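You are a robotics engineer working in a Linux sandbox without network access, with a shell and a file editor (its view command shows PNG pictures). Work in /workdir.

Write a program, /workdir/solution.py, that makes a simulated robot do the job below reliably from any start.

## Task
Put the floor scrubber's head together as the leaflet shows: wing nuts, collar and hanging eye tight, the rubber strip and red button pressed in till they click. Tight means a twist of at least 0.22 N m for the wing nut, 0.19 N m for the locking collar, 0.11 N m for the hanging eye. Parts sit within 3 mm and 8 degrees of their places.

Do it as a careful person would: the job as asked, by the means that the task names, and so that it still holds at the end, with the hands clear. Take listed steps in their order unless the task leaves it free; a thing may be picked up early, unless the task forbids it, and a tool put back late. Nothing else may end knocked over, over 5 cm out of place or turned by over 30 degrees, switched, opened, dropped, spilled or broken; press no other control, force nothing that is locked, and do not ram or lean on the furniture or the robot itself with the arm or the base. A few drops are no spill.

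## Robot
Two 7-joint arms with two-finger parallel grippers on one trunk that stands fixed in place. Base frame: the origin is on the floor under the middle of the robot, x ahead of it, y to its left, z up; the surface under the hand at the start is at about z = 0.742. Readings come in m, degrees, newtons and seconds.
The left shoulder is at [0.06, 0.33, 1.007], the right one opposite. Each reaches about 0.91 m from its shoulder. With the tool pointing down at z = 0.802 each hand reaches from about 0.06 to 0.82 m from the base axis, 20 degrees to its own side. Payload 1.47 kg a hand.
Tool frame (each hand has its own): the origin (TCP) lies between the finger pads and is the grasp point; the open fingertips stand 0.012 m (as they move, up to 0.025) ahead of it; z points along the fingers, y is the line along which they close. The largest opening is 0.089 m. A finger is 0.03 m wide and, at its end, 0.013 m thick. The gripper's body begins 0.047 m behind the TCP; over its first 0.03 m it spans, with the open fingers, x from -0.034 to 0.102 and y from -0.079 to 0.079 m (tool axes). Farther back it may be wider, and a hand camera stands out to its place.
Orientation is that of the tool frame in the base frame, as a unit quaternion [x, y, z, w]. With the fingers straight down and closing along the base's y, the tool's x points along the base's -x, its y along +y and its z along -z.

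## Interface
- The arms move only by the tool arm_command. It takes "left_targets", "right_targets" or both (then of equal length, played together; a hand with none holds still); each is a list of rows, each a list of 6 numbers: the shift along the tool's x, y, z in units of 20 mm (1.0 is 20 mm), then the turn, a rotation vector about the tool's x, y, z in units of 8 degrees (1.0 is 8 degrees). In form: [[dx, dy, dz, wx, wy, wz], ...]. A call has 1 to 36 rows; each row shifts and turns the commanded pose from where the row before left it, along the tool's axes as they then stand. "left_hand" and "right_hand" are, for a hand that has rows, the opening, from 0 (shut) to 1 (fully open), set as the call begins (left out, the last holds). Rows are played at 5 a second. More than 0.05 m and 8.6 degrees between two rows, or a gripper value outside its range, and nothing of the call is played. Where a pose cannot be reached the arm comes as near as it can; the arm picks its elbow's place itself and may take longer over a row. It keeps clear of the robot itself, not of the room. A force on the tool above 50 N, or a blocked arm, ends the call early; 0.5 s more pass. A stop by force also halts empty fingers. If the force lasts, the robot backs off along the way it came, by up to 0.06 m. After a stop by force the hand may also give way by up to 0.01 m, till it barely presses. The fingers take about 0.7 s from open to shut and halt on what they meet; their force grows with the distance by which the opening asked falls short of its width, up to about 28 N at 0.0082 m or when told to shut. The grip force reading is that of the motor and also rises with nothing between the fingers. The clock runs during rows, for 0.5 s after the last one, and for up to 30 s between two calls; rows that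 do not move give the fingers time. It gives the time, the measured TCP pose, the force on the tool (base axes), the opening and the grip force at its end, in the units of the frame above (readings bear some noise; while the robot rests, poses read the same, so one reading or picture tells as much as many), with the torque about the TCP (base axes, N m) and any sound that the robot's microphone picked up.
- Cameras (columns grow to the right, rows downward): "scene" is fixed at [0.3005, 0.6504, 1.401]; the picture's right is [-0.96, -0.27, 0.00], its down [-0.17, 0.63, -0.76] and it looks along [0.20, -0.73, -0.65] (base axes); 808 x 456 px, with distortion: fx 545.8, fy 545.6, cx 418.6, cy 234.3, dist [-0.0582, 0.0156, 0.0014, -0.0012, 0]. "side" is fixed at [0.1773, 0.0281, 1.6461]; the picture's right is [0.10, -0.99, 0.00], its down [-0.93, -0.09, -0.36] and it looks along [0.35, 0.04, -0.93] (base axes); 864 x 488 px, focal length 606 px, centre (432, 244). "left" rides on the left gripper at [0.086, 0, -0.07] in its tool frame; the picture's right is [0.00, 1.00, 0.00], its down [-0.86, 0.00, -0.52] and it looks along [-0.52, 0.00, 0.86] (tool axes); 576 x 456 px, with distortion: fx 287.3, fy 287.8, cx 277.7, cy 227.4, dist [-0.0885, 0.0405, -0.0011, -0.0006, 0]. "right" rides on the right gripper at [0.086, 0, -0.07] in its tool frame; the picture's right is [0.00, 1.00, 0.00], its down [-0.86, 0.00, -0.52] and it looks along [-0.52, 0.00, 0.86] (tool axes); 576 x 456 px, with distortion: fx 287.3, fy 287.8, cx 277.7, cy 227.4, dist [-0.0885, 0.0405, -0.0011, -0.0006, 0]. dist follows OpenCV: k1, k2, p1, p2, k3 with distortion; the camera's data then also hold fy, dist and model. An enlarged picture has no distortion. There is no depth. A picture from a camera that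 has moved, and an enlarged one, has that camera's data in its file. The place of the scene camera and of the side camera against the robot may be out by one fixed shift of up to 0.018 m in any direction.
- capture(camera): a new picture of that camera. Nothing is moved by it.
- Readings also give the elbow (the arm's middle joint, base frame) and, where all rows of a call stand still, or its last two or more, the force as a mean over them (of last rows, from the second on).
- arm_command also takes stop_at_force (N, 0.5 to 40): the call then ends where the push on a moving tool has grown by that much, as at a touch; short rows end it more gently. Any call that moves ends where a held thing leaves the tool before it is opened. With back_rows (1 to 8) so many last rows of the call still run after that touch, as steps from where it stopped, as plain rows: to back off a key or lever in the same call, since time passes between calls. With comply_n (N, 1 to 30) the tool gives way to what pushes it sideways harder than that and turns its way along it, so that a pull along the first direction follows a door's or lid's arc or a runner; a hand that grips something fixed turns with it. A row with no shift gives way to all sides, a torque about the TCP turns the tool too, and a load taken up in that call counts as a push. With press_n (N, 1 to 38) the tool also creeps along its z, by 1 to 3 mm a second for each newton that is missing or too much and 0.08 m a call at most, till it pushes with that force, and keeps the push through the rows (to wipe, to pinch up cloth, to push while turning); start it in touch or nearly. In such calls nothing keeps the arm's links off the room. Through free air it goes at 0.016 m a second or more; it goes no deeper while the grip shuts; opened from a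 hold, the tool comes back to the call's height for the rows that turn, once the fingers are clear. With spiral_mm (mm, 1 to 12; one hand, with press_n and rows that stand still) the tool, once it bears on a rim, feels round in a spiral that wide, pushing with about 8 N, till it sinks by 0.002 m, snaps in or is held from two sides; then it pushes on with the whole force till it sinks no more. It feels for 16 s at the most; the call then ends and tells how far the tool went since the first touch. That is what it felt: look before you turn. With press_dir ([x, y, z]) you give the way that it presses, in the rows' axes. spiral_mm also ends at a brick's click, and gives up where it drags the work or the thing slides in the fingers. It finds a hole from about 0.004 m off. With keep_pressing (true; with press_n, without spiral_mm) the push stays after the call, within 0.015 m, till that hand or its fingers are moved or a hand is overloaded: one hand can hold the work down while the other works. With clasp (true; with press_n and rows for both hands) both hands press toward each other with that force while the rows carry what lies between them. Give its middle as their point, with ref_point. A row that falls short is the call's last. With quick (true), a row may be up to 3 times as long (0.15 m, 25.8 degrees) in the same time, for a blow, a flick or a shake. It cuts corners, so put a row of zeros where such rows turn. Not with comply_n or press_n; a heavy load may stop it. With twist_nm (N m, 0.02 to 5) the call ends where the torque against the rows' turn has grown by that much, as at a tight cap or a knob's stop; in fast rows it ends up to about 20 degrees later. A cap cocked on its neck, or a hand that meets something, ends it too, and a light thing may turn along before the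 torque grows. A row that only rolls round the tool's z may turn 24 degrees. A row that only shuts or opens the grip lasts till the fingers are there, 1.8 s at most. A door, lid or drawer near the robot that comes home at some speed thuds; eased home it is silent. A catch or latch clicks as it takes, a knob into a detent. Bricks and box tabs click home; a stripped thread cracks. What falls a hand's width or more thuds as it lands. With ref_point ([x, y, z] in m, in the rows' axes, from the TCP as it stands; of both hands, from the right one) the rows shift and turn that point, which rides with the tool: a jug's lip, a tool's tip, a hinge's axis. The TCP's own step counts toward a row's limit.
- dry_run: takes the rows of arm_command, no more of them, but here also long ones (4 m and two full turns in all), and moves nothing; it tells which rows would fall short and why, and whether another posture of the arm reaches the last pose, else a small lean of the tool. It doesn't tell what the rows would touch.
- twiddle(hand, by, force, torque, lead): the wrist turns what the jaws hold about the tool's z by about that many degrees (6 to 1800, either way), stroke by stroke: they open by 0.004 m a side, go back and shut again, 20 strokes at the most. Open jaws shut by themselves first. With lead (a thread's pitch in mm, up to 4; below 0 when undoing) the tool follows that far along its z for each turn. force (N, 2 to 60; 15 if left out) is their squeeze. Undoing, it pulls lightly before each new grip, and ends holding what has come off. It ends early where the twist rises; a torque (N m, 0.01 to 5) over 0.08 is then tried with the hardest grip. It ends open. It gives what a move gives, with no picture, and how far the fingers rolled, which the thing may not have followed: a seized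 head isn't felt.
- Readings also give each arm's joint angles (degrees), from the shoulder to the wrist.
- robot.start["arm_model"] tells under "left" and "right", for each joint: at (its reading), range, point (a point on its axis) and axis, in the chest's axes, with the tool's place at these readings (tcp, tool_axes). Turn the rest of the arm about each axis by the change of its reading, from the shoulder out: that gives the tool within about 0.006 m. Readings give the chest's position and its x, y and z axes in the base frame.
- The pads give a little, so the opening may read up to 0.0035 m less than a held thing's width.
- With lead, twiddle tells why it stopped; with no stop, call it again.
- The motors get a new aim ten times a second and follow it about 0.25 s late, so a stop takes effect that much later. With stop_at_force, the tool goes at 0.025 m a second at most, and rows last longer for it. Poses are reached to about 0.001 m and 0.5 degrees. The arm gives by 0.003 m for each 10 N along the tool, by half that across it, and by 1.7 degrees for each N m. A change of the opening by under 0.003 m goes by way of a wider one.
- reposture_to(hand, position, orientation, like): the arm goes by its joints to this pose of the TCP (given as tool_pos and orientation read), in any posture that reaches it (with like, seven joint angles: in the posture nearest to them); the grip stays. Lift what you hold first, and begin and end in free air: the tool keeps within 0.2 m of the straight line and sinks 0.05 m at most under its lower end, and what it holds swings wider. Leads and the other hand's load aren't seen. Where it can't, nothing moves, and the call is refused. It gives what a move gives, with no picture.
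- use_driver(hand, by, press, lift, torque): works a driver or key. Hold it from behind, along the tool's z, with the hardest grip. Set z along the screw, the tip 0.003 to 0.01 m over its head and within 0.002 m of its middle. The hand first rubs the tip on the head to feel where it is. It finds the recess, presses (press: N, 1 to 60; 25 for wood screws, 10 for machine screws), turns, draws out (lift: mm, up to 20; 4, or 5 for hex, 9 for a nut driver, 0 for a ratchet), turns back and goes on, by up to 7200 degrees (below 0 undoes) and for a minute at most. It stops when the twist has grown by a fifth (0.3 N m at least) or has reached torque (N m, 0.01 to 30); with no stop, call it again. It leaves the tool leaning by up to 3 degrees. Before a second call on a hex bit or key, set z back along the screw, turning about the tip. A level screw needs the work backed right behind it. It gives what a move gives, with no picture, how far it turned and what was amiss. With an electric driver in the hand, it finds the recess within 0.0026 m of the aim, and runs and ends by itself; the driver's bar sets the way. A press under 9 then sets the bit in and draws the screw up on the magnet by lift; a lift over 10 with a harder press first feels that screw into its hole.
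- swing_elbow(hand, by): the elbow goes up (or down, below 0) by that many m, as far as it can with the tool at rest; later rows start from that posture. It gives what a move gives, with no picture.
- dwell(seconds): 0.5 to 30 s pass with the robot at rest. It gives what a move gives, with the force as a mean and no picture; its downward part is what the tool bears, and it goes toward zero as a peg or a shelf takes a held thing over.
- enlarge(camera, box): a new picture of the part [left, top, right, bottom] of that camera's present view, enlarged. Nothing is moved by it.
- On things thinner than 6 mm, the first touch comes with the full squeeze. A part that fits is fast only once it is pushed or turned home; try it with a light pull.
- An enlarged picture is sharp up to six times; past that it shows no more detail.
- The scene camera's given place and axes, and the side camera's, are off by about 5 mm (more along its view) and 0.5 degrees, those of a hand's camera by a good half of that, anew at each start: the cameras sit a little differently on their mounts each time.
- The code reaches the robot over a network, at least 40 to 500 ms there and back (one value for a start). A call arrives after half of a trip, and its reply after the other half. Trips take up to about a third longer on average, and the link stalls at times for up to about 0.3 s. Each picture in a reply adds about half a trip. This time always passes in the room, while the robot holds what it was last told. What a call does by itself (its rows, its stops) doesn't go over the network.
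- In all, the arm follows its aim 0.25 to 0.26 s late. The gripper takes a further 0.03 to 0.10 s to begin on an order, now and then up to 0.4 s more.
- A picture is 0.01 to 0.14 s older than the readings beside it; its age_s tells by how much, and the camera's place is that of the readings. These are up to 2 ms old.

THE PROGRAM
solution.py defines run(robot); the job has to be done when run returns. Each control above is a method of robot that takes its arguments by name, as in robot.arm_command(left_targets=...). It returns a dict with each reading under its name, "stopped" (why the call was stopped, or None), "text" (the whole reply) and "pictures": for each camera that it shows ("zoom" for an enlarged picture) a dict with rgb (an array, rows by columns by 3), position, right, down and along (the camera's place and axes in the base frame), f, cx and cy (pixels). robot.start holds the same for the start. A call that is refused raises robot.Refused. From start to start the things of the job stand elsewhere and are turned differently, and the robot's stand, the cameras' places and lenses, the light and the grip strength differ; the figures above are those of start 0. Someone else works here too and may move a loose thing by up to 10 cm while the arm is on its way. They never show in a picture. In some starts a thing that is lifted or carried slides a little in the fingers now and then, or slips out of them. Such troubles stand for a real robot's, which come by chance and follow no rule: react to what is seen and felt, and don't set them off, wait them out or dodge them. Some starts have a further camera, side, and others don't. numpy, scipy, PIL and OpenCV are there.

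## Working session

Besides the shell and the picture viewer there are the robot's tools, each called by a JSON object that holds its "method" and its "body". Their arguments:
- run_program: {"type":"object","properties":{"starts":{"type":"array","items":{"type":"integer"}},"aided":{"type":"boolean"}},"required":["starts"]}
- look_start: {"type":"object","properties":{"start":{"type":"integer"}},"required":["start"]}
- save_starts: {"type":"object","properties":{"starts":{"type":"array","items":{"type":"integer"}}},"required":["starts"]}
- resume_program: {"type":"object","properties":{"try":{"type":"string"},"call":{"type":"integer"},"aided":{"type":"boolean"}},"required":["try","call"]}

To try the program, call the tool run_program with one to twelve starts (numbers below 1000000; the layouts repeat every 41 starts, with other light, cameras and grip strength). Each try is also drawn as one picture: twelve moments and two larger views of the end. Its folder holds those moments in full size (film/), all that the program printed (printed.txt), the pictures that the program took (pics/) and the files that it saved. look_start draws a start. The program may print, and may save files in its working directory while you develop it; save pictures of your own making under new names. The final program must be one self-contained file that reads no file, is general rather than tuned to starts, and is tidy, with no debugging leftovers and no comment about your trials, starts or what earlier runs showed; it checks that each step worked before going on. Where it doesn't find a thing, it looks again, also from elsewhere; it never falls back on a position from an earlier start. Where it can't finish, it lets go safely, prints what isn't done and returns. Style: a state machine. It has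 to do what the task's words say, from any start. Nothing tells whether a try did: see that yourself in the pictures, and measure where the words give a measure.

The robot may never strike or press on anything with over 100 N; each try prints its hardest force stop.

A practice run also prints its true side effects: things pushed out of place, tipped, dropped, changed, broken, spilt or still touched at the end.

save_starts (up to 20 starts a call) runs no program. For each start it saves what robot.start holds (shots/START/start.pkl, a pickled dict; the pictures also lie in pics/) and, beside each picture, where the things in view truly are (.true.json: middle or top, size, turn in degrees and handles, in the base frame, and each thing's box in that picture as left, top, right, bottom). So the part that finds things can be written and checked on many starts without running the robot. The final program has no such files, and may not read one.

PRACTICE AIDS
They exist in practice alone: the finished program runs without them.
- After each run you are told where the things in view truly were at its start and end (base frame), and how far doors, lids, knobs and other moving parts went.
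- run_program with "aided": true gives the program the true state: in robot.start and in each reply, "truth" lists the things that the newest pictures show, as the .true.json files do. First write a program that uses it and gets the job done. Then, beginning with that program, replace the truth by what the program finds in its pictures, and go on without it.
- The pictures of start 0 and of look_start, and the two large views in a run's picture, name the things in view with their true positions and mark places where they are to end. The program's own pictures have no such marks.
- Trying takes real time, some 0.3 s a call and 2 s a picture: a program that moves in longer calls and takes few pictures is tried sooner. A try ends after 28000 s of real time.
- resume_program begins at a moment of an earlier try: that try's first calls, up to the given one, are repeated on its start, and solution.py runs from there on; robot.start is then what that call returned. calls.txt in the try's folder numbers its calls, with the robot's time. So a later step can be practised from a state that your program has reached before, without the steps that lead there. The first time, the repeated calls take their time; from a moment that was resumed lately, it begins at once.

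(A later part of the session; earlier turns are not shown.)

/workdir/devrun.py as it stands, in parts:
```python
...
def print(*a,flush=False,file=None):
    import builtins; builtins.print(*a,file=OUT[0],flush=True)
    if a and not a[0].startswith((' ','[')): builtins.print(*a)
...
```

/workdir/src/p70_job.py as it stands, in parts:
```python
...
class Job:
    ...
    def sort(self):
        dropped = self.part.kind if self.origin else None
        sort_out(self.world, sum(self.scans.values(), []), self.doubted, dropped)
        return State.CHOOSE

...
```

```bash
cd /workdir && cat src/p10_geometry.py src/p20_shapes.py
```

```text
import copy
import functools
import heapq
import itertools
from collections import namedtuple
from enum import Enum

import cv2
import numpy as np
from numpy.lib.stride_tricks import sliding_window_view
from scipy.optimize import least_squares
from scipy.spatial.transform import Rotation

MM = 1e-3
X, Y, Z = np.eye(3)


# ---------------------------------------------------------------- geometry

def unit(v):
    v = np.asarray(v, float)
    return v / (np.linalg.norm(v, axis=-1, keepdims=True) + 1e-12)


def turn(axis, degrees):
    return cv2.Rodrigues(unit(axis) * np.radians(degrees))[0]


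def heading(v):
    return float(np.degrees(np.arctan2(v[1], v[0])))


def angle(a, b):
    return float(np.degrees(np.arccos(np.clip(unit(a) @ unit(b), -1, 1))))


def wrap(degrees, period=360.0):
    return (degrees + period / 2) % period - period / 2


def swing(a, b):
    """The shortest rotation that takes the unit vector a to the unit vector b."""
    K = np.outer(b, a) - np.outer(a, b)
    return np.eye(3) + K + K @ K / max(1 + a @ b, 1e-9)


class Pose:
    """A rigid frame: `a @ b` chains two frames, `a(points)` maps points out of the frame."""

    def __init__(self, p=(0, 0, 0), R=None):
        self.p = np.array(p, float)
        self.R = np.eye(3) if R is None else np.array(R, float)

    def __matmul__(self, other):
        return Pose(self(other.p), self.R @ other.R)

    def __call__(self, points):
        return np.asarray(points, float) @ self.R.T + self.p

    @property
    def inv(self):
        return Pose(-self.R.T @ self.p, self.R.T)

    @property
    def axis(self):
        return self.R[:, 2]

    def shifted(self, v):
        return Pose(self.p + v, self.R)

    def turned(self, R, about=None):
        about = self.p if about is None else about
        return Pose(about + R @ (self.p - about), R @ self.R)

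    def spun(self, degrees):
        """Turned about its own z axis."""
        return Pose(self.p, self.R @ turn(Z, degrees))

    def nudged(self, step):
        """Shifted by step[:3] and turned by the rotation vector step[3:], both in the outer axes."""
        return Pose(self.p + step[:3], Rotation.from_rotvec(step[3:]).as_matrix() @ self.R)

    def gap(self, other):
        """Distance in m and angle in degrees to another frame."""
        return (float(np.linalg.norm(other.p - self.p)),
                float(np.degrees(Rotation.from_matrix(self.R.T @ other.R).magnitude())))

    def step_to(self, other):
        return np.r_[other.p - self.p, Rotation.from_matrix(other.R @ self.R.T).as_rotvec()]

    def towards(self, other, share):
        return self.nudged(share * self.step_to(other))


# ---------------------------------------------------------------- shapes of the parts (mm)

def lathe(profile, sides=32):
    """Faces of a solid of revolution about z; its (radius, height) profile runs anticlockwise."""
    rim = [(np.cos(a), np.sin(a)) for a in np.linspace(0, 2 * np.pi, sides + 1)]
    faces = []
    for (r0, z0), (r1, z1) in zip(profile, profile[1:] + profile[:1]):
        for (c0, s0), (c1, s1) in zip(rim, rim[1:]) if r0 or r1 else []:
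            face = [(r0 * c0, r0 * s0, z0), (r0 * c1, r0 * s1, z0), (r1 * c1, r1 * s1, z1), (r1 * c0, r1 * s0, z1)]
            faces.append(np.array(face[1:] if not r0 else face[:3] if not r1 else face))
    return faces


def prism(outline, z0, z1):
    """Faces of a convex, anticlockwise outline drawn out from z0 to z1."""
    sides = [[(*a, z0), (*b, z0), (*b, z1), (*a, z1)] for a, b in zip(outline, outline[1:] + outline[:1])]
    return [np.array(f, float) for f in sides + [[(*a, z1) for a in outline], [(*a, z0) for a in outline[::-1]]]]


def rectangle(x0, x1, y0, y1):
    return [(x0, y0), (x1, y0), (x1, y1), (x0, y1)]


def circle(x, y, r, sides=24):
    return [(x + r * np.cos(a), y + r * np.sin(a)) for a in np.arange(sides) * 2 * np.pi / sides]


def placed(faces, p=(0, 0, 0), R=None):
    return [Pose(p, R)(f) for f in faces]


def box(x0, x1, y0, y1, z0, z1, rounding=0.0):
    """A box as its frame, its half sizes and the radius of its upright edges."""
    low, high = np.array([[x0, y0, z0], [x1, y1, z1]]) * MM
    return Pose((low + high) / 2), (high - low) / 2, rounding * MM


def post(x, y, radius, z0, z1):
    return box(x - radius, x + radius, y - radius, y + radius, z0, z1, radius)


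def moved(boxes, pose, margin=0.0):
    return [(pose @ frame, half + margin, max(rounding + margin, 0)) for frame, half, rounding in boxes]


def dotted(boxes, spacing):
    """Points all over the faces of the boxes."""
    points = []
    for frame, half, rounding in boxes:
        grid = np.array(list(itertools.product(*[np.linspace(-1, 1, int(2 * h / spacing) + 2) for h in half])))
        dots = grid[np.abs(grid).max(1) == 1] * half
        corner = dots[:, :2] - np.clip(dots[:, :2], rounding - half[:2], half[:2] - rounding)
        dots[:, :2] -= unit(corner) * np.maximum(np.linalg.norm(corner, axis=1, keepdims=True) - rounding, 0)
        points.append(frame(dots))
    return np.concatenate(points)


class Shape:
    """Points along the edges of a solid, from which its outline in any view is picked.

    `openings` are (outline, height) pairs: the rims of holes in a face that looks up.
    `boxes` are the room that it takes up. A solid that is `dark` shows no edges within its outline.
    The edges of a face cannot be told apart when it is seen at a slant whose sine is below `glancing`.
    """

    def __init__(self, faces, spacing, openings=(), boxes=(), dark=False):
        self.boxes, self.glancing = list(boxes), 0.0
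        self.dots = dotted(boxes, 7 * MM) if boxes else None
        edges, triangles = {}, []
        for f in faces:
            normal = unit(np.cross(f[1] - f[0], f[2] - f[0]))
            triangles += [f[[0, i, i + 1]] for i in range(1, len(f) - 1)]
            for a, b in zip(f, np.roll(f, -1, 0)):
                key = frozenset((tuple(a.round(4) + 0), tuple(b.round(4) + 0)))
                edges.setdefault(key, [a, b, spacing]).append(normal)
        lines = [(*e, e[3] @ e[4] < 0.82 and not dark) for e in edges.values() if len(e) == 5 and e[3] @ e[4] < 0.9999]
        for outline, z in openings:
            ring = np.array([(*a, z) for a in outline])
            lines += [(a, b, spacing, Z, Z, True) for a, b in zip(ring, np.roll(ring, -1, 0))]
        rows = []
        for a, b, step, n1, n2, sharp in lines:
            count = max(1, round(np.linalg.norm(b - a) / step))
            stretch = (b - a) / count * MM
            rows += [np.r_[a * MM + stretch * (i + 0.5), stretch, n1, n2, sharp] for i in range(count)]
        rows = np.array(rows)
        self.points, self.stretches, self.normals = rows[:, :3], rows[:, 3:6], rows[:, 6:12].reshape(-1, 2, 3)
        self.sharp = rows[:, 12] > 0
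        self.triangles = np.array(triangles) * MM
        self.centre = (self.points.min(0) + self.points.max(0)) / 2
        self.radius = float(np.linalg.norm(self.points - self.centre, axis=1).max())
        self.corners = np.unique(self.triangles.reshape(-1, 3).round(6), axis=0)
        self.skin = self.sprinkle(30)

    def sprinkle(self, count):
        """So many points spread evenly over the surface."""
        a, b, c = self.triangles.transpose(1, 0, 2)
        area = np.cumsum(np.linalg.norm(np.cross(b - a, c - a), axis=1))
        k = np.searchsorted(area, (np.arange(count) + 0.5) / count * area[-1])
        u, v = (np.arange(count)[:, None] * [0.7549, 0.5698] + 0.5).T[..., None] % 1
        return a[k] + np.sqrt(u) * ((b - a)[k] + v * (c - b)[k])

    def hides(self, eye, points):
        """Which of the points the solid hides from the eye, all in its own frame."""
        a, b, c = (self.triangles[:, i] - eye for i in range(3))
        normal = np.cross(b - a, c - a)
        depth = np.einsum('ij,ij->i', normal, a)
        front = depth < 0
        a, b, c, normal, depth = a[front], b[front], c[front], normal[front], depth[front]
        rays = points - eye
        rays = (rays - 0.3 * MM * unit(rays)).T
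        hit = normal @ rays < depth[:, None]
        for u, v in ((a, b), (b, c), (c, a)):
            hit &= np.cross(u, v) @ rays <= 0
        return hit.any(0)

    def facing(self, eye):
        """Indices of the edge points that would show from the eye if nothing hid them."""
        slants = np.einsum('ikj,ij->ki', self.normals, unit(eye - self.points))
        front = slants > 0
        vague = np.any(front & (slants < self.glancing), axis=0)
        return np.flatnonzero(np.where(self.sharp, front.any(0) & ~vague, front[0] != front[1]))

    def outline(self, eye):
        index = self.facing(eye)
        return index[~self.hides(eye, self.points[index])]


ON_EDGE = turn(X, 90)
STUDS = [(-60, -7), (60, -7)]
EYE_HOLE, BUTTON_HOLE, SLOT_Y = (-118, -7), (118, -7), 21
EYE_RING = np.array([0, 0, 23.5])
STUD = lathe([(0, 0), (2.95, 0), (2.95, 18.7), (2, 20.1), (0, 20.1)], 16)
WING = placed(prism([(6, 0.2), (16.85, 12.5), (16.5, 18.6), (12, 19.5), (4.4, 8.6)], -1.45, 1.45), R=ON_EDGE)

BLOCK = Shape(prism(rectangle(-135, 135, -28.9, 28.9), -22.5, 0) + [f for s in STUDS for f in placed(STUD, (*s, 0))],
              2.0, [(circle(*EYE_HOLE, 2.95), 0), (circle(*BUTTON_HOLE, 5.37), 0),
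                    (rectangle(-100.3, 100.3, SLOT_Y - 3.33, SLOT_Y + 3.33), 0)],
              [box(-135, 135, -29, 29, -52, 0)] + [post(*s, 3, 0, 20) for s in STUDS])
# The block as the gauge for calibrating the cameras, where its distance is not known well.
GAUGE = copy.copy(BLOCK)
GAUGE.glancing = 0.25
PLATE = Shape(prism(rectangle(-73.9, 73.9, -16.9, 16.9), 0, 4.9)
              + lathe([(15, 4.9), (15, 42.6), (13.9, 43.6), (12.4, 43.6), (12.4, 4.9)]),
              2.0, [(circle(x, 0, 3.7), 4.9) for x in (-60, 60)], [box(-74, 74, -17, 17, 0, 5), post(0, 0, 15.5, 5, 44)])
NUT = Shape(lathe([(3.35, 0), (7, 0), (5.65, 9.85), (3.35, 9.85)], 24) + WING + placed(WING, R=turn(Z, 180)), 1.0,
            boxes=[post(0, 0, 7, 0, 10), box(-17, 17, -1.5, 1.5, 3, 20)])
COLLET = Shape(lathe([(10.2, 0), (11.8, 0), (11.8, 11.6), (15.1, 11.6), (13.5, 20.7), (10.2, 20.7)]), 1.5,
               boxes=[post(0, 0, 11.6, 0, 12), post(0, 0, 15.2, 12, 21)])
COLLAR = Shape(lathe([(16, 0), (20, 0), (20, 20.35), (18.6, 22), (11.6, 22), (11.6, 18.4), (16, 18.4)]), 1.5,
               boxes=[post(0, 0, 20, 0, 22)])
EYE = Shape(lathe([(0, 0), (1.95, 0), (1.95, 9.4), (6, 9.4), (6, 10.9), (0, 10.9)], 16)
            + placed(lathe(circle(10.45, 0, 2.25, 16)), EYE_RING, ON_EDGE), 1.5,
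            boxes=[post(0, 0, 2.2, 0, 9), post(0, 0, 6, 8.5, 10.7), box(-12.8, 12.8, -2.3, 2.3, 10.7, 36.3)])
BUTTON = Shape(lathe([(0, 0), (4.2, 0), (5, 1), (5, 8.9), (9, 8.9), (9, 16.15), (7.2, 18), (0, 18)]), 1.5,
               boxes=[post(0, 0, 5, 0, 9), post(0, 0, 9, 9, 18)])
STRIP = Shape(placed(prism([(-2.9, 0), (2.9, 0), (2.9, 24.6), (1.15, 32), (-1.15, 32), (-2.9, 24.6)], -100, 100),
                     R=turn(Z, 90) @ ON_EDGE), 2.5, boxes=[box(-100, 100, -3, 3, 0, 32)], dark=True)

# The board that the job lies on; all that is fixed on and around it is given from the middle of its top.
TABLE_LEVEL, BOARD_LEVEL, BLOCK_LEVEL = 0.740, 0.744, 0.796
BOARD = Shape(prism(rectangle(-110, 110, -225, 225), -4, 0) + prism(rectangle(-73, -44, -146.5, -117.5), 0, 11)
              + prism(rectangle(-70.5, -46.5, -204, -180), 0, 11),
              3.0, [(circle(x, y, 3.8), 0) for x in (-101.5, 101.5) for y in (-216.5, 216.5)])
GROUND = [box(-900, 900, -900, 900, -200, -4), box(-110, 110, -225, 225, -20, 0), box(-110, 110, 240, 700, -20, 0),
          box(-450, -40, -800, -258, -20, 0)]
LEAFLETS = (moved([box(0, 30, -215, 700, 0, 325)], Pose((0.116, 0, 0), turn(Y, 36)))
            + moved([box(0, 30, -800, -335, 0, 325)], Pose((0.018, 0, 0), turn(Y, 36))))
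HOLDERS = [box(-73, -44, -146.5, -117.5, 0, 11), box(-70.5, -46.5, -204, -180, 0, 11), post(19.5, 190, 5, 0, 10),
           post(19.5, -190, 5, 0, 10), box(72, 98, 2, 22, 0, 16), box(72, 98, 148, 168, 0, 16)]
OTHER_JOBS = [post(-50, 325, 11, 0, 27), box(-78, 52, 390, 532, 0, 8), post(-15, 460, 60, 0, 155),
              post(-160, -293, 12, 0, 168), post(-160, -353, 12, 0, 168), box(-177, -137, -377, -273, 0, 16),
              box(-330, -235, -365, -280, 0, 78), box(-450, -40, -800, -380, 0, 60)]
CLIPS = Pose((0.085, 0.085, 0), turn(Z, 90))

# One finger: its frame lies in the middle of the pad's front edge, z along the tool and y away from the other pad.
FINGER = Shape(prism(rectangle(-15.6, 15.6, -0.2, 7.8), -40, 0.6) + prism(rectangle(-10, 10, 7, 14.5), -45, -7)
               + prism(rectangle(-16, 16, 0, 32), -75, -35), 10.0,
               boxes=[box(-15, 15, 0, 7.5, -39, 0)]
               + moved([box(-12.5, 12.5, -11, 0, -50, 0)], Pose((0, 0.013, -0.009), turn(X, 21))))
PALM = [box(-8, 8, -79, 79, -85, -41), box(-34, 34, -50, 50, -150, -45), box(30, 110, -18, 18, -130, -65),
        box(-58, -30, -25, 25, -120, -80)]
WRIST = [post(0, 0, 50, -310, -150)]
FINGER_DOTS = dotted(FINGER.boxes, 6 * MM)
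HAND_DOTS = np.r_[dotted(moved(PALM, Pose(), 2 * MM), 17 * MM), dotted(WRIST, 24 * MM)]


def fingertip(width):
    """How far the fingertips stand ahead of the tool's point at this opening."""
    return np.sqrt(0.055 ** 2 - (width / 2 - 0.009) ** 2) - 0.030


def fingers(width):
    """The frames of the two fingers on the tool."""
    return [Pose((0, side * width / 2, fingertip(width)), turn(Z, 90 - 90 * side)) for side in (1, -1)]


def hand_boxes(width):
    return PALM + WRIST + [part for finger in fingers(width) for part in moved(FINGER.boxes, finger)]


@functools.lru_cache(maxsize=32)
def hand_dots(*widths):
    """Points all over the hand, with the fingers at each of these openings."""
    return np.concatenate([HAND_DOTS] + [finger(FINGER_DOTS) for width in widths for finger in fingers(width)])
```

```bash
cd /workdir && cat src/p30_vision.py src/p35_search.py; cat devrun.py q.py
```

```text
# ---------------------------------------------------------------- pictures and model fitting

class View:
    """An undistorted picture, with the tool's frame when it was taken and the camera's frame on the tool."""

    def __init__(self, picture, tool, mount, wood):
        self.tool, self.mount, self.wood = tool, mount, wood
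        self.rgb = picture['rgb']
        self.f, self.centre = picture['f'], np.array([picture['cx'], picture['cy']]) - 0.5
        self.size = np.array(self.rgb.shape[1::-1])
        self.blind = []
        self._slopes = self._tones = None

    @property
    def camera(self):
        return self.tool @ self.mount

    def project(self, points):
        q = self.camera.inv(points)
        return q[..., :2] / np.maximum(q[..., 2:], 1e-3) * self.f + self.centre

    def scale(self, point):
        """Pixels for each metre at that point."""
        return self.f / max(self.camera.inv(point)[2], 0.02)

    def sees(self, points, others=()):
        """Which points lie in the picture, hidden neither by the fingers nor by other (shape, pose) pairs."""
        pixels = self.project(points)
        seen = np.all((pixels > 3) & (pixels < self.size - 4), axis=-1)
        columns, rows = pixels[seen].astype(int).T
        seen[seen] = self.rgb[rows, columns].any(1)
        for shape, pose in [*self.blind, *others]:
            if seen.any():
                seen[seen] = ~shape.hides(pose.inv(self.camera.p), pose.inv(points[seen]))
        return seen

    def slopes(self):
        """Colour gradients along the columns and rows, of the logarithm so that shade matters little."""
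        if self._slopes is None:
            image = cv2.GaussianBlur(np.log(self.rgb.astype(np.float32) + 25), (0, 0), 0.8)
            self._slopes = [cv2.Scharr(image, -1, dx, 1 - dx, scale=1 / 32) for dx in (1, 0)]
        return self._slopes

    def tones(self):
        """Brightness, redness and yellowness of each pixel, against those of the wooden board."""
        if self._tones is None:
            r, g, b = np.log(self.rgb.astype(np.float32) + 8).transpose(2, 0, 1)
            tones = np.dstack([(r + g + b) / 3, r - g - self.wood[0], g - b - self.wood[1]]).astype(np.float32)
            some = tones[::8, ::8]
            tones[..., 0] -= np.average(some[..., 0], weights=np.exp(-(some[..., 1:] ** 2).sum(2) / 0.003) + 1e-4)
            self._tones = tones
        return self._tones

    def adjust(self, mount, wood):
        self.mount, self.wood, self._tones = mount, wood, None

    def tones_at(self, points):
        pixels = self.project(points).astype(np.float32)
        return cv2.remap(self.tones(), pixels[None], None, cv2.INTER_LINEAR, borderMode=cv2.BORDER_REPLICATE)[0]

    def contour(self, shape, pose, others=()):
        """The shape's visible edge points, with their pixels, normals and drawn lengths in the picture."""
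        index = shape.outline(pose.inv(self.camera.p))
        index = index[self.sees(pose(shape.points[index]), others)]
        points = pose(shape.points[index])
        pixels = self.project(points)
        along = self.project(points + shape.stretches[index] @ pose.R.T) - pixels
        return points, pixels, unit(along[:, ::-1] * [1, -1]), np.linalg.norm(along, axis=1)

    def edge_profiles(self, pixels, normals, reach):
        """How clearly an edge crosses each normal (0 to 1, and raw), pixel by pixel to both sides."""
        steps = np.arange(-reach, reach + 1)
        line = pixels[:, None] + steps[:, None] * normals[:, None]
        tangents = normals[:, ::-1] * [1, -1]
        gx, gy = (sum(cv2.remap(g, (line + k * tangents[:, None]).astype(np.float32), None, cv2.INTER_LINEAR)
                      for k in (-1.5, 0, 1.5)) / 3 for g in self.slopes())
        across = np.linalg.norm(gx * normals[:, None, :1] + gy * normals[:, None, 1:], axis=2)
        whole = np.sqrt((gx ** 2 + gy ** 2).sum(2)) + 1e-6
        return across ** 2 / (across ** 2 + EDGE_CONTRAST ** 2) * (across / whole) ** 8, across

    def edge_offsets(self, pixels, normals, spread):
        """For each contour point the way to the likeliest edge, in pixels, and how clear that edge is."""
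        reach = int(np.ceil(2.5 * spread)) + 1
        clear, raw = self.edge_profiles(pixels, normals, reach)
        steps = np.arange(1 - reach, reach)
        before, here, after = raw[:, :-2], raw[:, 1:-1], raw[:, 2:]
        merit = clear[:, 1:-1] * ((here >= before) & (here > after))
        best = (merit * here ** 0.25 * np.exp(-0.5 * (steps / spread) ** 2)).argmax(1)
        pick = np.arange(len(pixels)), best
        fine = 0.5 * (before - after)[pick] / np.minimum((before - 2 * here + after)[pick], -1e-9)
        return steps[best] + np.clip(fine, -0.5, 0.5), merit[pick]


EDGE_CONTRAST = 0.025
EDGE_NOISE = 0.12 * MM

# How far a fit may be expected to shift (mm) and turn (degrees), and over how many mm it looks for edges.
LEVEL, UPRIGHT = (6, 6, 0.3, 0.12, 0.12, 12), (6, 6, 3, 0, 0, 12)
ASKEW, FREE = (6, 6, 4, 0.2, 0.2, 3), (4, 4, 3, 10, 10, 12)
COARSE, FINE = (3.0, 2.0, 1.2, 0.7), (1.2, 0.7, 0.4, 0.25, 0.15)


def measure_edges(view, shape, pose, spread, others=()):
    """Matches of a shape's contour with the picture: points, pixels' normals, offsets in pixels and weights."""
    points, pixels, normals, lengths = view.contour(shape, pose, others)
    if len(points) < 5:
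        return None
    spread = max(spread * view.scale(pose(shape.centre)), 1.2)
    offsets, clear = view.edge_offsets(pixels, normals, spread)
    return points, normals, offsets, lengths / lengths.mean() * clear / (1 + (offsets / spread) ** 2) ** 2


def pixel_slopes(view, points, normals):
    """How far each contour pixel moves along its normal for a shift of its point."""
    camera = view.camera
    q = camera.inv(points)
    inner = np.c_[normals, -np.einsum('ij,ij->i', normals, q[:, :2]) / q[:, 2]]
    return (inner * view.f / q[:, 2:]) @ camera.R.T


def fit(shape, pose, views, leeway, spreads, others=(), frame=None):
    """Draws the shape onto the edges in the views; the leeway holds along the axes of `frame`."""
    frame = frame or Pose(pose(shape.centre))
    scale = np.r_[np.multiply(leeway[:3], MM), np.radians(leeway[3:])]
    inner, x = frame.inv @ pose, np.zeros(6)
    for spread in np.repeat(spreads, 2) * MM:
        pivot = frame(x[:3] * scale[:3])
        H, g = np.eye(6), -x
        for view in views:
            found = measure_edges(view, shape, pose, spread, others)
            if found:
                points, normals, offsets, weights = found
                slopes = pixel_slopes(view, points, normals)
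                J = np.c_[slopes @ frame.R, np.cross(points - pivot, slopes) @ frame.R] * scale
                noise = max(max(EDGE_NOISE, 0.3 * spread) * view.scale(pivot), 0.5)
                weights = weights * min(0.3, 14 / len(weights)) / noise ** 2
                H = H + J.T @ (J * weights[:, None])
                g = g + J.T @ (offsets * weights)
        x = x + np.linalg.solve(H, g)
        pose = frame @ Pose().nudged(x * scale) @ inner
    return pose


def all_round(values, normals, weights):
    """The weighted mean of values along a contour, lowered where only edges of one direction bear it out."""
    weights = weights / weights.sum()
    sizes, axes = np.linalg.eigh((normals.T * weights) @ normals)
    u, v = (normals @ axes / np.sqrt(sizes + 0.01)).T
    mean, c, s = np.tensordot(np.array([u * u + v * v, u * u - v * v, 2 * u * v]) * weights / 2, values, 1)
    return mean - 0.6 * np.hypot(c, s)


def agreement(shape, pose, views, others=(), slack=0.2 * MM):
    """About the share of the shape's visible contour that lies on edges in the views."""
    shares, weights = [0.0], [0.3 * shape.radius]
    for view in views:
        points, pixels, normals, lengths = view.contour(shape, pose, others)
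        if len(points) >= 5:
            scale = view.scale(pose(shape.centre))
            spread = max(slack * scale, 1.0)
            offsets, clear = view.edge_offsets(pixels, normals, spread)
            shares.append(all_round(clear * np.exp(-0.5 * (offsets / spread) ** 2), normals, lengths))
            weights.append(lengths.sum() / scale)
    return float(np.average(shares, weights=weights))


def calibrate(shape, start, guesses, views):
    """Fits a level shape and the camera's frame on the tool together, from a free fit in each view; gives both."""
    first = views[0].mount
    leeway = np.r_[20 * MM, 20 * MM, 0.1, np.full(3, 3 * MM), np.full(3, 0.004)]

    def frames(x):
        step = x * leeway
        return start.nudged(np.r_[step[:2], 0, 0, 0, step[2]]), first.nudged(step[3:])

    def misses(x, matches):
        pose, mount = frames(x)
        rows = [4 * x]
        for view, points, pixels, normals, weights in matches:
            view.mount = mount
            rows.append(((view.project(pose(points)) - pixels) * normals).sum(1) * np.sqrt(weights))
        return np.concatenate(rows)

    x = np.zeros(9)
    for spread in (0.2, 0.4, 0.3, 0.2, 0.15):
        matches = []
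        for view, guess in zip(views, guesses):
            found = measure_edges(view, shape, guess, spread * MM)
            if found:
                points, normals, offsets, weights = found
                matches.append((view, guess.inv(points), view.project(points) + offsets[:, None] * normals,
                                normals, weights))
        x = least_squares(misses, x, args=(matches,), loss='soft_l1').x
        pose, mount = frames(x)
        guesses = [pose] * len(views)
        for view in views:
            view.mount = mount
    return pose, mount


# ---------------------------------------------------------------- finding things

DIRECTIONS = 12
ROUND = 0


def resting(shape, R, level):
    """The shape turned by R and at rest on that level, with its middle over the origin."""
    return Pose([*-(R @ shape.centre)[:2], level - (shape.corners @ R[2]).min()], R)


class Kind:
    """What a thing looks like, and the ways in which it can lie: (tilt about its x, period of its yaw)."""

    def __init__(self, name, shape, tone, spread, ways, pixel=1.0):
        self.name, self.shape, self.ways, self.pixel = name, shape, ways, pixel * MM
        self.tone, self.spread = np.float32(tone), np.float32(spread)
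        self.round = (0, ROUND) in ways

    def likeness(self, tones):
        return np.exp(-0.5 * (((tones - self.tone) / self.spread) ** 2).sum(-1))

    def stances(self, level):
        step = np.degrees(3.2 * self.pixel / self.shape.radius)
        return [resting(self.shape, turn(Z, yaw) @ turn(X, tilt), level) for tilt, period in self.ways
                for yaw in np.linspace(0, period, int(period / step) + 1, endpoint=False)]

    def around(self, pose, degrees):
        """The pose, moved over the origin and turned to both sides about the vertical."""
        middle = pose(self.shape.centre)
        count = int(np.radians(degrees) * self.shape.radius / (3 * self.pixel) + 0.9)
        return [pose.turned(turn(Z, yaw), middle).shifted(middle * [-1, -1, 0])
                for yaw in np.linspace(-degrees, degrees, 2 * count + 1) * bool(count)]


class Overhead:
    """A view redrawn from straight above: one layer for each direction of edge, and one for the kind's colour."""

    def __init__(self, view, kind, low, high, level, others):
        self.view, self.low, self.level, self.pixel = view, low, level, kind.pixel
        xs, ys = (np.arange(a, b + 2 * kind.pixel, kind.pixel) for a, b in zip(low, high))
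        grid = np.dstack([*np.meshgrid(xs, ys, indexing='ij'), np.full((len(xs), len(ys)), level)])
        pixels = view.project(grid).astype(np.float32)
        free = view.rgb.any(2).astype(np.uint8)
        for shape, pose in [*view.blind, *others]:
            cv2.fillConvexPoly(free, cv2.convexHull(view.project(pose(shape.corners)).astype(np.int32)), 0)
        self.free = cv2.erode(cv2.remap(free, pixels, None, cv2.INTER_NEAREST), np.ones((5, 5)))
        blur = max(0.5, 0.45 * kind.pixel * view.scale(grid.mean((0, 1))))
        tones = cv2.remap(cv2.GaussianBlur(view.tones(), (0, 0), blur), pixels, None, cv2.INTER_LINEAR)
        gx, gy = (cv2.Scharr(tones * np.float32([1, 2, 2]), -1, dx, 1 - dx, scale=1 / 32) for dx in (0, 1))
        xx, xy, yy = (gx * gx).sum(2), (gx * gy).sum(2), (gy * gy).sum(2)
        layers = []
        for a in np.arange(DIRECTIONS) * np.pi / DIRECTIONS:
            across = np.float32(np.cos(a) ** 2) * xx + np.float32(np.sin(2 * a)) * xy + np.float32(np.sin(a) ** 2) * yy
            clear = across / (across + 0.03 ** 2) * (across / (xx + yy + 1e-9)) ** 4
            clear = cv2.GaussianBlur(clear, (0, 0), 0.7)
            layers.append(clear - 0.6 * cv2.blur(clear, (11, 11)))
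        colour = kind.likeness(tones)
        self.coloured = (colour > 0.5) * self.free
        around = cv2.blur(colour, (2 * int(1.2 * kind.shape.radius / kind.pixel) + 1,) * 2)
        self.layers = np.array(layers + [colour - 0.2 - 0.6 * around], np.float32) * self.free

    def cells(self, points):
        """Where the points show in the layers."""
        eye = self.view.camera.p
        return ((eye + (points - eye) * (self.level - eye[2]) / (points - eye)[:, 2:])[:, :2] - self.low) / self.pixel

    def scores(self, shape, pose, half):
        """How well the shape's edges and its colour match, for each shift of the pose by up to `half` cells."""
        index = shape.facing(pose.inv(self.view.camera.p))
        cells = self.cells(pose(shape.points[index]))
        along = self.cells(pose(shape.points[index] + shape.stretches[index])) - cells
        drawn = np.cumsum(np.linalg.norm(along, axis=1))
        count = 60 + int(600 * shape.radius)
        some = np.searchsorted(drawn, (np.arange(count) + 0.5) / count * drawn[-1])
        cells, along = cells[some], along[some]
        layer = np.round(np.arctan2(along[:, 0], -along[:, 1]) / np.pi * DIRECTIONS).astype(int) % DIRECTIONS
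        windows = sliding_window_view(self.layers, (2 * half + 1, 2 * half + 1), (1, 2))
        edge, skin = (np.clip(np.round(c).astype(int) - half, 0, np.array(windows.shape[1:3]) - 1).T
                      for c in (cells, self.cells(pose(shape.skin))))
        return (all_round(windows[layer, edge[0], edge[1]], unit(along), np.ones(count))
                + 0.3 * windows[-1, skin[0], skin[1]].mean(0))


def search(kind, stances, views, low, high, others=(), count=6):
    """The likeliest poses of a kind whose middle lies between two corners, roughly and best first."""
    shape, low, high = kind.shape, np.asarray(low[:2]), np.asarray(high[:2])
    level = np.mean([stance(shape.points)[:, 2].mean() for stance in stances[:: len(stances) // 5 + 1]])
    margin = shape.radius + 0.03
    sheets = [Overhead(view, kind, low - margin, high + margin, level, others) for view in views]
    widest = min(0.17 * min(view.camera.p[2] - level for view in views) * kind.pixel / MM, 70 * kind.pixel)
    tiles = np.ceil((high - low) / widest).astype(int)
    half = int(((high - low) / tiles).max() / 2 / kind.pixel) + 1
    found = []
    for tile in np.ndindex(*tiles):
        middle = np.r_[low + (np.array(tile) + 0.5) * (high - low) / tiles, 0]
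        i, j = np.round((middle[:2] - low + margin) / kind.pixel).astype(int)
        reach = half + int(0.8 * shape.radius / kind.pixel)
        patch = np.s_[max(i - reach, 0):i + reach, max(j - reach, 0):j + reach]
        useful = [sheet for sheet in sheets if sheet.free[patch].mean() > 0.1]
        if sum(sheet.coloured[patch].sum() for sheet in useful) < 40:
            continue
        for stance in stances:
            scores = sum(sheet.scores(shape, stance.shifted(middle), half) for sheet in useful) / max(len(useful), 1.5)
            best = np.array(np.unravel_index(scores.argmax(), scores.shape))
            found.append((scores.max(), stance.shifted(middle + np.r_[(best - half) * kind.pixel, 0])))
    chosen = []
    for _, pose in sorted(found, key=lambda item: -item[0]):
        if len(chosen) < count and all(np.linalg.norm(pose(shape.centre) - other(shape.centre)) > 0.012
                                       or angle(pose.axis, other.axis) > 30 for other in chosen):
            chosen.append(pose)
    return chosen


def colouring(kind, pose, views, others=()):
    """How much of the shape has the kind's colour in the views, from 0 to 1."""
    skin = pose(kind.shape.skin)
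    tones = np.concatenate([view.tones_at(skin)[view.sees(skin, others)] for view in views])
    return kind.likeness(tones).mean() if len(tones) else 0.0


def merit(kind, pose, views, others=()):
    """How well edges and colour in the views bear a pose out, from 0 to 1."""
    return agreement(kind.shape, pose, views, others, 0.35 * MM) * min(1.0, colouring(kind, pose, views, others) / 0.5)


BOARD_KIND = Kind('board', BOARD, (0, 0, 0), (9, 9, 9), [], 2.0)
BLOCK_KIND = Kind('scrubber block', BLOCK, (0.1, 0.05, 0.1), (0.6, 0.12, 0.12), [(0, 360)], 2.5)
GAUGE_KIND = Kind('gauge', GAUGE, BLOCK_KIND.tone, BLOCK_KIND.spread, [], 2.5)
PLATE_KIND = Kind('socket plate', PLATE, (-0.4, -0.45, 0.03), (0.7, 0.2, 0.12), [(0, 180), (92.7, 360)], 2.0)
NUT_KIND = Kind('wing nut', NUT, (-0.1, -0.08, -0.14), (0.9, 0.08, 0.08), [(0, 180), (97.4, 360)])
COLLET_KIND = Kind('collet', COLLET, (0.2, -0.1, -0.13), (0.6, 0.08, 0.08),
                   [(0, ROUND), (73.5, 360), (101.9, 360), (180, ROUND)], 1.2)
COLLAR_KIND = Kind('locking collar', COLLAR, (-0.62, -0.1, -0.16), (0.4, 0.08, 0.09),
                   [(0, ROUND), (90, 360), (180, ROUND)], 1.3)
EYE_KIND = Kind('hanging eye', EYE, (-0.2, 0.1, 0.38), (0.8, 0.13, 0.19), [(0, 180), (98.7, 360)])
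BUTTON_KIND = Kind('red button', BUTTON, (-0.3, 0.55, -0.08), (0.7, 0.24, 0.14),
                   [(0, ROUND), (63.4, 360), (90, 360), (180, ROUND)])
STRIP_KIND = Kind('rubber strip', STRIP, (-0.62, -0.09, -0.15), (0.4, 0.08, 0.09), [(0, 180), (90, 360)], 1.8)
"""development wrapper: logs states, fits and forces"""
import sys,os,time,traceback
import dev
from dev import *
LOG=[]; NS=vars(dev)
def pack(v): return dict(raw=cv2.imencode('.jpg',v.rgb,[1,93])[1],f=v.f,centre=v.centre,tool=(v.tool.p,v.tool.R),mount=(v.mount.p,v.mount.R),wood=v.wood,blind=[(p.p,p.R) for _,p in v.blind])
SH={id(NS[n]):n for n in('BLOCK','PLATE','NUT','COLLET','COLLAR','EYE','BUTTON','STRIP','BOARD','GAUGE')}
CUR={}
def note(tag,shape,pose,views,others,guess=None,**k):
    LOG.append(dict(tag=tag,t=CUR['job'].arms[0].readings['t'],shape=SH[id(shape)],pose=(pose.p,pose.R),guess=guess and (guess.p,guess.R),views=[pack(v) for v in views if v.size[0]<700],others=[(SH[id(s)],p.p,p.R) for s,p in others],**k))
    return len(LOG)-1
def rel(a,b):
    d=a.inv@b; return f"d{d.p*1000} r{Rotation.from_matrix(d.R).as_rotvec(degrees=True)}"
def terr(name,pose,shape):
    T=[t for t in CUR['job'].arms[0].readings.get('truth',[]) if t['name']==name.replace('red','colour')]
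    if not T: return ''
    t=min(T,key=lambda t:np.linalg.norm(pose(shape.centre)-t['centre'])); return f"err{(pose(shape.centre)-t['centre'])*1000} tt{t['tilt']}"
def hook(name,after):
    f=NS[name]
    if hasattr(f,'hooked'): return
    def g(*a,**k):
        r=f(*a,**k); after(r,*a,**k); return r
    g.hooked=1; NS[name]=g
OUT=[sys.stdout]
def print(*a,flush=False,file=None):
    import builtins; builtins.print(*a,file=OUT[0],flush=True)
    if a and not a[0].startswith((' ','[')): builtins.print(*a)
NS['print']=print
def P(*a): print('     ',*a,flush=True)
hook('find_part',lambda r,kind,guess,views,others:P('part #%d'%note('part',kind.shape,r[1],views,others,guess),'q%.2f'%r[0],pstr(r[1]),terr(kind.name,r[1],kind.shape)))
hook('find_level',lambda r,kind,guess,views,reach,deg,others=(),spot=0:P(SH[id(kind.shape)],'#%d'%note('level',kind.shape,r[1],views,others,guess),'q%.2f'%r[0],'moved',(guess.inv@r[1]).p[:2]*1000,'%.2f'%heading((guess.inv@r[1]).R[:,0])))
hook('find_in_hand',lambda r,kind,pose,pinched,views,others:P('hand #%d'%note('hand',kind.shape,r[1],views,others,pose,pinched=(pinched.p,pinched.R)),'q%.2f'%r[0],rel(pinched,r[1]@pose.inv@pinched),terr(kind.name,r[1],kind.shape)))
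hook('find_seated',lambda r,world,part,views:P('seated #%d'%note('seated',part.shape,world.block@r[1],views,world.solids(part)),'q%.2f'%r[0],pstr(part.seat.inv@r[1]),terr(part.name,world.block@r[1],part.shape)))
hook('calibrate',lambda r,shape,start,guesses,views:P('mount',rel(NOM,r[1]),[round(agreement(shape,r[0],[v]),2) for v in views],note('cal',shape,r[0],views,[])))
hook('sort_out',lambda r,world,*a:[P(p.name,pstr(p.lying),terr(p.name,p.lying,p.shape)) if p.lying else P(p.name,'NOT FOUND') for p in world.parts if not p.seated])
_feel,_twist,_grip,_call,_follow=Arm.feel,Arm.twist,Arm.grip,Arm.call,Arm.can_follow
def feel(s,goal,force,step=MM):
    r=_feel(s,goal,force,step); j=CUR['job']
    P('feel',force,'TOUCH' if r else 'free','off',(s.pose.p-goal.p)*1000,'F',s.read('ft_force'),('held '+pstr(j.held_pose(s))) if s.load and j.way.goal.side is not None else ''); return r
def twist(s,n):
    r=_twist(s,n)
    if n>1: P('twist %.3f spin %.0f w %.1f'%(r,s.spin(s.pose),s.width*1000),'F',s.read('ft_force'))
    return r
def call(s,control,**k):
    j0=s.read('joint angles'); t0=time.time(); r=_call(s,control,**k); CUR['calls']+=1; CUR['sim']=CUR.get('sim',0)+time.time()-t0
    if control in('reposture_to','swing_elbow'): P(control,s.side,j0[:3],s.read('joint angles')[:3])
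    x=[l for l in r['text'].split('\n') if 'heard' in l or 'reach' in l]
    if x or (r.get('stopped') and 'as much as' not in r['stopped']): P('!!',s.side,control,(r.get('stopped') or '')[:150],[l[:200] for l in x])
    return r
def follow(s,*g):
    r=_follow(s,*g); CUR['calls']+=1
    if not r:
        fr=s.route(*g); rows=[row for a,b in zip((s.aim,*fr),fr) for row in rows_between(a,b,1.0,90)]
        P('dry run failed',s.side,len(rows),s.robot.dry_run(**{f'{s.side}_targets':rows})['text'][:400].replace('\n',' '))
    return r
def grip(s,o):
    r=_grip(s,o)
    if o==0 and CUR['state']!='screw': P('grip w %.1f'%(r*1000),'ff',s.read('finger_force'))
    elif o==0: CUR['ws'].append(round(r*1000,1))
    return r
Arm.feel,Arm.twist,Arm.call,Arm.can_follow,Arm.grip=feel,twist,call,follow,grip
def wrap_state(name):
    f=getattr(Job,name)
    def g(self):
        CUR['state']=name; CUR['ws']=[]
        print(f"[{self.arms[0].readings['t']:.0f}s real {time.time()-CUR['t0']:.0f} sim {CUR.get('sim',0):.0f} c{CUR['calls']}] {name.upper()} {self.part.name}",flush=True)
        if name=='pick':
            w=self.way; g_=w.grasp; T=picking_frame(w.arm,self.part.lying,g_,w.start)
            P(w.arm.side,'cost %.1f'%w.cost,'w%.1f'%(g_.width*1000),'point in tool',g_.tool.inv(g_.point)*1000,'lean %.0f'%(angle(g_.tool.axis,-Z)*np.sign(g_.tool.R[2,0])),'picklean %.0f spin %.0f'%(angle(T.axis,-Z),w.arm.spin(T)),w.start,'side',w.goal.side)
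        try: return f(self)
        except Setback:
            for a in self.arms: P(a.side,'j',a.read('joint angles'),'p',a.pose.p*1000,'aimgap %.1f'%(a.pose.gap(a.aim)[0]*1000),'F',a.read('ft_force'))
            raise
        finally:
            if CUR['ws']: P('widths',CUR['ws'])
    setattr(Job,name,g)
for s in State: wrap_state(s.value)
def devrun(robot,only=None,setup=None):
    OUT[0]=open('dev.txt','w'); LOG.clear(); j=Job(robot); CUR.update(job=j,t0=time.time(),calls=0)
    if only is not None:
        for i,p in enumerate(j.world.parts): p.done=i not in only
    if setup: setup(j)
    try: j.run()
    except Exception: print(traceback.format_exc())
    pickle.dump(LOG,open('log.pkl','wb'))
"""q.py RUN [starts]: digest of a dev run"""
import sys,glob,re
import numpy as np
for d in sorted(glob.glob(f'/workdir/runs/{sys.argv[1]}_start*'),key=lambda d:int(d.split('start')[1])):
    if sys.argv[2:] and d.split('start')[1] not in sys.argv[2:]: continue
    L=open((glob.glob(d+'/dev.txt')+[d+'/printed.txt'])[0]).read().split('\n'); print('==',d.split('/')[-1]); st=''; hops=0; tw=[]; shown=False; dry=0
    def out(l):
        global shown
        if not shown: print(st); shown=True
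        print('   ',re.sub(r' +',' ',l.strip())[:170])
    for l in L:
        if l.startswith('['):
            if hops>2: out(f'{hops} touches')
            if tw: out(f'twists {len(tw)}: {tw[-4:]}')
            if dry: out(f'{dry} dry runs failed')
            st=re.sub(r'\[\d+s real (\d+) sim (\d+) ',r'[\1s ',l); hops=dry=0; tw=[]; shown=False
            if re.search('RECOVER|MAKE_ROOM|SET_DOWN|FINISH',l): print(st if 'FINISH' not in l else l); shown=True
            continue
        if not l.startswith(' '):
            if l.strip(): out('>>> '+l)
            continue
        q=re.search(r' q(\d\.\d+)',l); e=re.search(r'err\[(.*?)\]',l)
        if 'INSERT' in st and 'feel 2 TOUCH' in l: hops+=1
        if 'twist ' in l and 'spin' in l: tw.append(float(l.split()[1]))
        elif 'dry run' in l: dry+=1
        elif '!!' in l and 'torque grew' not in l: out(l if 'snap' not in l else 'snap')
        elif 'NOT FOUND' in l or ' j [' in l or 'swing_elbow' in l: out(l)
        elif 'cost' in l and float(re.search(r'cost (\S+)',l)[1])>8: out(l)
        elif q and float(q[1])<(.33 if 'CALIB' not in st else .15): out(l)
        elif e and np.abs(np.array(e[1].split(),float)).max()>(1.6 if 'SORT' not in st else 4): out(l)
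        elif 'hand #' in l and (np.abs(np.array(re.search(r'd\[(.*?)\]',l)[1].split(),float)).max()>.8 or np.abs(np.array(re.search(r' r\[(.*?)\]',l)[1].split(),float)).max()>2.5): out(l)
        elif 'BLOCK' in l and 'CALIB' not in st and np.abs(np.array(re.search(r'\[(.*?)\]',l)[1].split(),float)).max()>3: out(l)
```

```bash
cd /workdir && grep -h "mount" runs/03[0-2]*/dev.txt | sed 's/.*r\[[^]]*\] //' | sort | awk '{print}' | python -c "
import sys,re
import numpy as np
R=[eval(l[:l.rindex(']')+1]) for l in sys.stdin]
R=np.array(R); print(len(R)); P=R.reshape(-1,3,2).mean(2).min(1); print(np.sort(P).round(2)); print(np.sort(R.mean(1)).round(2))
"; grep -B8 -A2 "do not agree" runs/03[0-2]*/dev.txt | cut -c1-220 | head -40
```

```text
runs/032_start70/dev.txt-      mount d[-0.26 -1.45  6.21] r[-0.14 -0.03 -0.23] [0.63, 0.57, 0.65, 0.63, 0.69, 0.59] 3
runs/032_start70/dev.txt-      reposture_to right [ -0.9  12.1 -22.7] [-16.6  11.1  -4.8]
runs/032_start70/dev.txt-      GAUGE #4 q0.27 moved [-1.59  4.99] 0.03
runs/032_start70/dev.txt-      GAUGE #5 q0.26 moved [-6.98  2.37] 0.03
runs/032_start70/dev.txt-      GAUGE #6 q0.20 moved [ 1.98 -3.43] -0.22
runs/032_start70/dev.txt-      mount d[ 2.89 -1.37  4.31] r[-0.11  0.35  0.12] [0.68, 0.58, 0.61, 0.56, 0.57, 0.61] 7
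runs/032_start70/dev.txt-      left j [30.3 36.5 -8.3 77.8  5.5 66.1 88. ] p [638.8  67.3 895.9] aimgap 0.1 F [-0.3  0.3  0.7]
runs/032_start70/dev.txt-      right j [-16.5  11.1  -4.8  91.4   0.9  77.6  -0.5] p [ 559.7 -519.9 1040.1] aimgap 0.5 F [ 0.2 -0.5  0. ]
runs/032_start70/dev.txt:socket plate, calibrate: the views of the block do not agree
runs/032_start70/dev.txt-[135s real 252 sim 89 c49] RECOVER socket plate
runs/032_start70/dev.txt-[143s real 254 sim 91 c50] SURVEY socket plateTraceback (most recent call last):
  File "<string>", line 4, in <module>
    R=[eval(l[:l.rindex(']')+1]) for l in sys.stdin]
       ~~~~^^^^^^^^^^^^^^^^^^^^^
  File "<string>", line 1
    !! left arm_command stopped in row 10 (left hand): the torque grew by the amount asked; the commanded pose is now the measured one []
    ^
SyntaxError: invalid syntax
```

```bash
cd /workdir && grep -B12 -A3 "has been moved" runs/03[0-2]*/dev.txt | cut -c1-220 | head -60
```

```text
runs/031_start27/dev.txt-      STRIP #71 q0.49 moved [ 0.12 -1.06] 0.02
runs/031_start27/dev.txt-      hanging eye [ 569.84 -249.29  746.72] yaw 0.3 tilt 0.0 err[ 5.84 -0.29  6.79] tt112
runs/031_start27/dev.txt-      red button [528.44   1.26 744.9 ] yaw 1.6 tilt 0.0 err[0.44 0.26 0.9 ] tt0
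runs/031_start27/dev.txt-      rubber strip [660.86  40.65 744.  ] yaw 89.9 tilt 0.0 err[0.86 0.65 0.  ] tt0
runs/031_start27/dev.txt-[1457s real 2766 sim 1240 c654] CHOOSE hanging eye
runs/031_start27/dev.txt-[1457s real 2766 sim 1240 c654] LOOK hanging eye
runs/031_start27/dev.txt-      part #72 q0.29 [ 570.42 -248.58  748.87] yaw 1.5 tilt 4.7 err[ 7.47 -0.61  8.88] tt112
runs/031_start27/dev.txt-[1498s real 2789 sim 1255 c658] PLAN hanging eye
runs/031_start27/dev.txt-[1498s real 2793 sim 1255 c663] PICK hanging eye
runs/031_start27/dev.txt-      right cost 1.4 w25.5 point in tool [ 0.    0.   19.87] lean 0 picklean 5 spin -97 (0, 0) side 0
runs/031_start27/dev.txt-      left j [-11.7  11.3 -10.5  91.3   1.9  77.7  -1.7] p [ 558.7  522.  1039.3] aimgap 0.1 F [ 0.4 -0.4 -0.8]
runs/031_start27/dev.txt-      right j [ 11.3  22.1  -4.1 111.7   6.9  49.5  91.3] p [ 576.  -250.5  827.3] aimgap 0.7 F [ 0.5 -1.  -0.4]
runs/031_start27/dev.txt:hanging eye, pick: it has been moved
runs/031_start27/dev.txt-[1514s real 2797 sim 1258 c665] RECOVER hanging eye
runs/031_start27/dev.txt-[1517s real 2798 sim 1259 c667] SURVEY hanging eye
runs/031_start27/dev.txt-      reposture_to left [ -6.4  11.4 -16.4] [-20.6  11.   -0.4]
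--
runs/031_start27/dev.txt-      STRIP #77 q0.46 moved [ 0.09 -0.7 ] 0.17
runs/031_start27/dev.txt-      hanging eye [ 577.52 -253.25  745.57] yaw 131.3 tilt 0.0 err[13.52 -4.25  5.64] tt112
runs/031_start27/dev.txt-      red button [528.36   1.55 744.65] yaw -3.1 tilt 0.0 err[0.36 0.55 0.65] tt0
runs/031_start27/dev.txt-      rubber strip [660.5   40.61 744.  ] yaw 90.0 tilt 0.0 err[0.5  0.61 0.  ] tt0
runs/031_start27/dev.txt-[1744s real 3137 sim 1388 c764] CHOOSE hanging eye
runs/031_start27/dev.txt-[1744s real 3137 sim 1388 c764] LOOK hanging eye
runs/031_start27/dev.txt-      part #78 q0.30 [ 567.74 -247.17  740.61] yaw -0.3 tilt 7.1 err[2.14 0.26 0.54] tt112
runs/031_start27/dev.txt-[1785s real 3160 sim 1404 c768] PLAN hanging eye
runs/031_start27/dev.txt-[1785s real 3164 sim 1404 c776] PICK hanging eye
runs/031_start27/dev.txt-      right cost 2.3 w25.5 point in tool [-5.    0.   18.37] lean 8 picklean 14 spin 81 (180, 0) side 0
runs/031_start27/dev.txt-      left j [-19.   11.3  -2.1  91.    0.5  78.   -0.4] p [ 560.4  519.8 1040. ] aimgap 0.4 F [ 0.1 -0.2  0. ]
runs/031_start27/dev.txt-      right j [-29.9  19.8  36.2 125.6   2.2  32.5 -87.9] p [ 559.9 -247.7  818.8] aimgap 0.1 F [ 0.2  0.5 -1.4]
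runs/031_start27/dev.txt:hanging eye, pick: it has been moved
runs/031_start27/dev.txt-[1796s real 3166 sim 1405 c778] RECOVER hanging eye
runs/031_start27/dev.txt-[1799s real 3168 sim 1407 c780] SURVEY hanging eye
runs/031_start27/dev.txt-      reposture_to right [-35.8  11.5  16.9] [-22.8  10.9   2.2]
--
runs/032_start17/dev.txt-      locking collar [563.79  52.11 744.63] yaw -2.6 tilt 0.0 err[-1.21  0.11  0.63] tt0
runs/032_start17/dev.txt-      hanging eye [ 510.04 -128.68  744.09] yaw 86.5 tilt 3.9 err[-0.6   3.5   3.12] tt0
runs/032_start17/dev.txt-      red button [516.14 -83.94 744.81] yaw -2.1 tilt 0.0 err[-1.86  0.06  0.81] tt0
runs/032_start17/dev.txt-      rubber strip [709.81 188.59 744.  ] yaw 89.7 tilt 0.0 err[-0.19 -1.41  0.  ] tt0
runs/032_start17/dev.txt-[122s real 612 sim 80 c49] CHOOSE socket plate
runs/032_start17/dev.txt-[122s real 612 sim 80 c49] LOOK hanging eye
runs/032_start17/dev.txt-      part #10 q0.41 [ 509.6  -131.12  742.32] yaw 79.7 tilt 0.0 err[-1.4  -0.12  1.39] tt0
runs/032_start17/dev.txt-[164s real 645 sim 95 c53] PLAN hanging eye
runs/032_start17/dev.txt-[164s real 647 sim 95 c54] PICK hanging eye
runs/032_start17/dev.txt-      left cost 3.9 w25.5 point in tool [-5.   -0.   18.37] lean -8 picklean 8 spin 35 (0, 0) side 0
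runs/032_start17/dev.txt-      left j [38.5 51.2  9.  65.  -2.8 70.8 35.4] p [ 516.7 -132.   818.6] aimgap 0.4 F [-0.6 -0.2 -0.4]
runs/032_start17/dev.txt-      right j [-18.7  11.1  -2.5  91.4   0.9  77.6  -0.5] p [ 560.2 -520.2 1039.9] aimgap 0.2 F [-0.5 -0.6 -1.2]
runs/032_start17/dev.txt:hanging eye, pick: it has been moved
runs/032_start17/dev.txt-[176s real 651 sim 98 c56] RECOVER hanging eye
runs/032_start17/dev.txt-[178s real 652 sim 99 c57] SURVEY hanging eye
runs/032_start17/dev.txt-[216s real 751 sim 132 c82] SORT hanging eye
```

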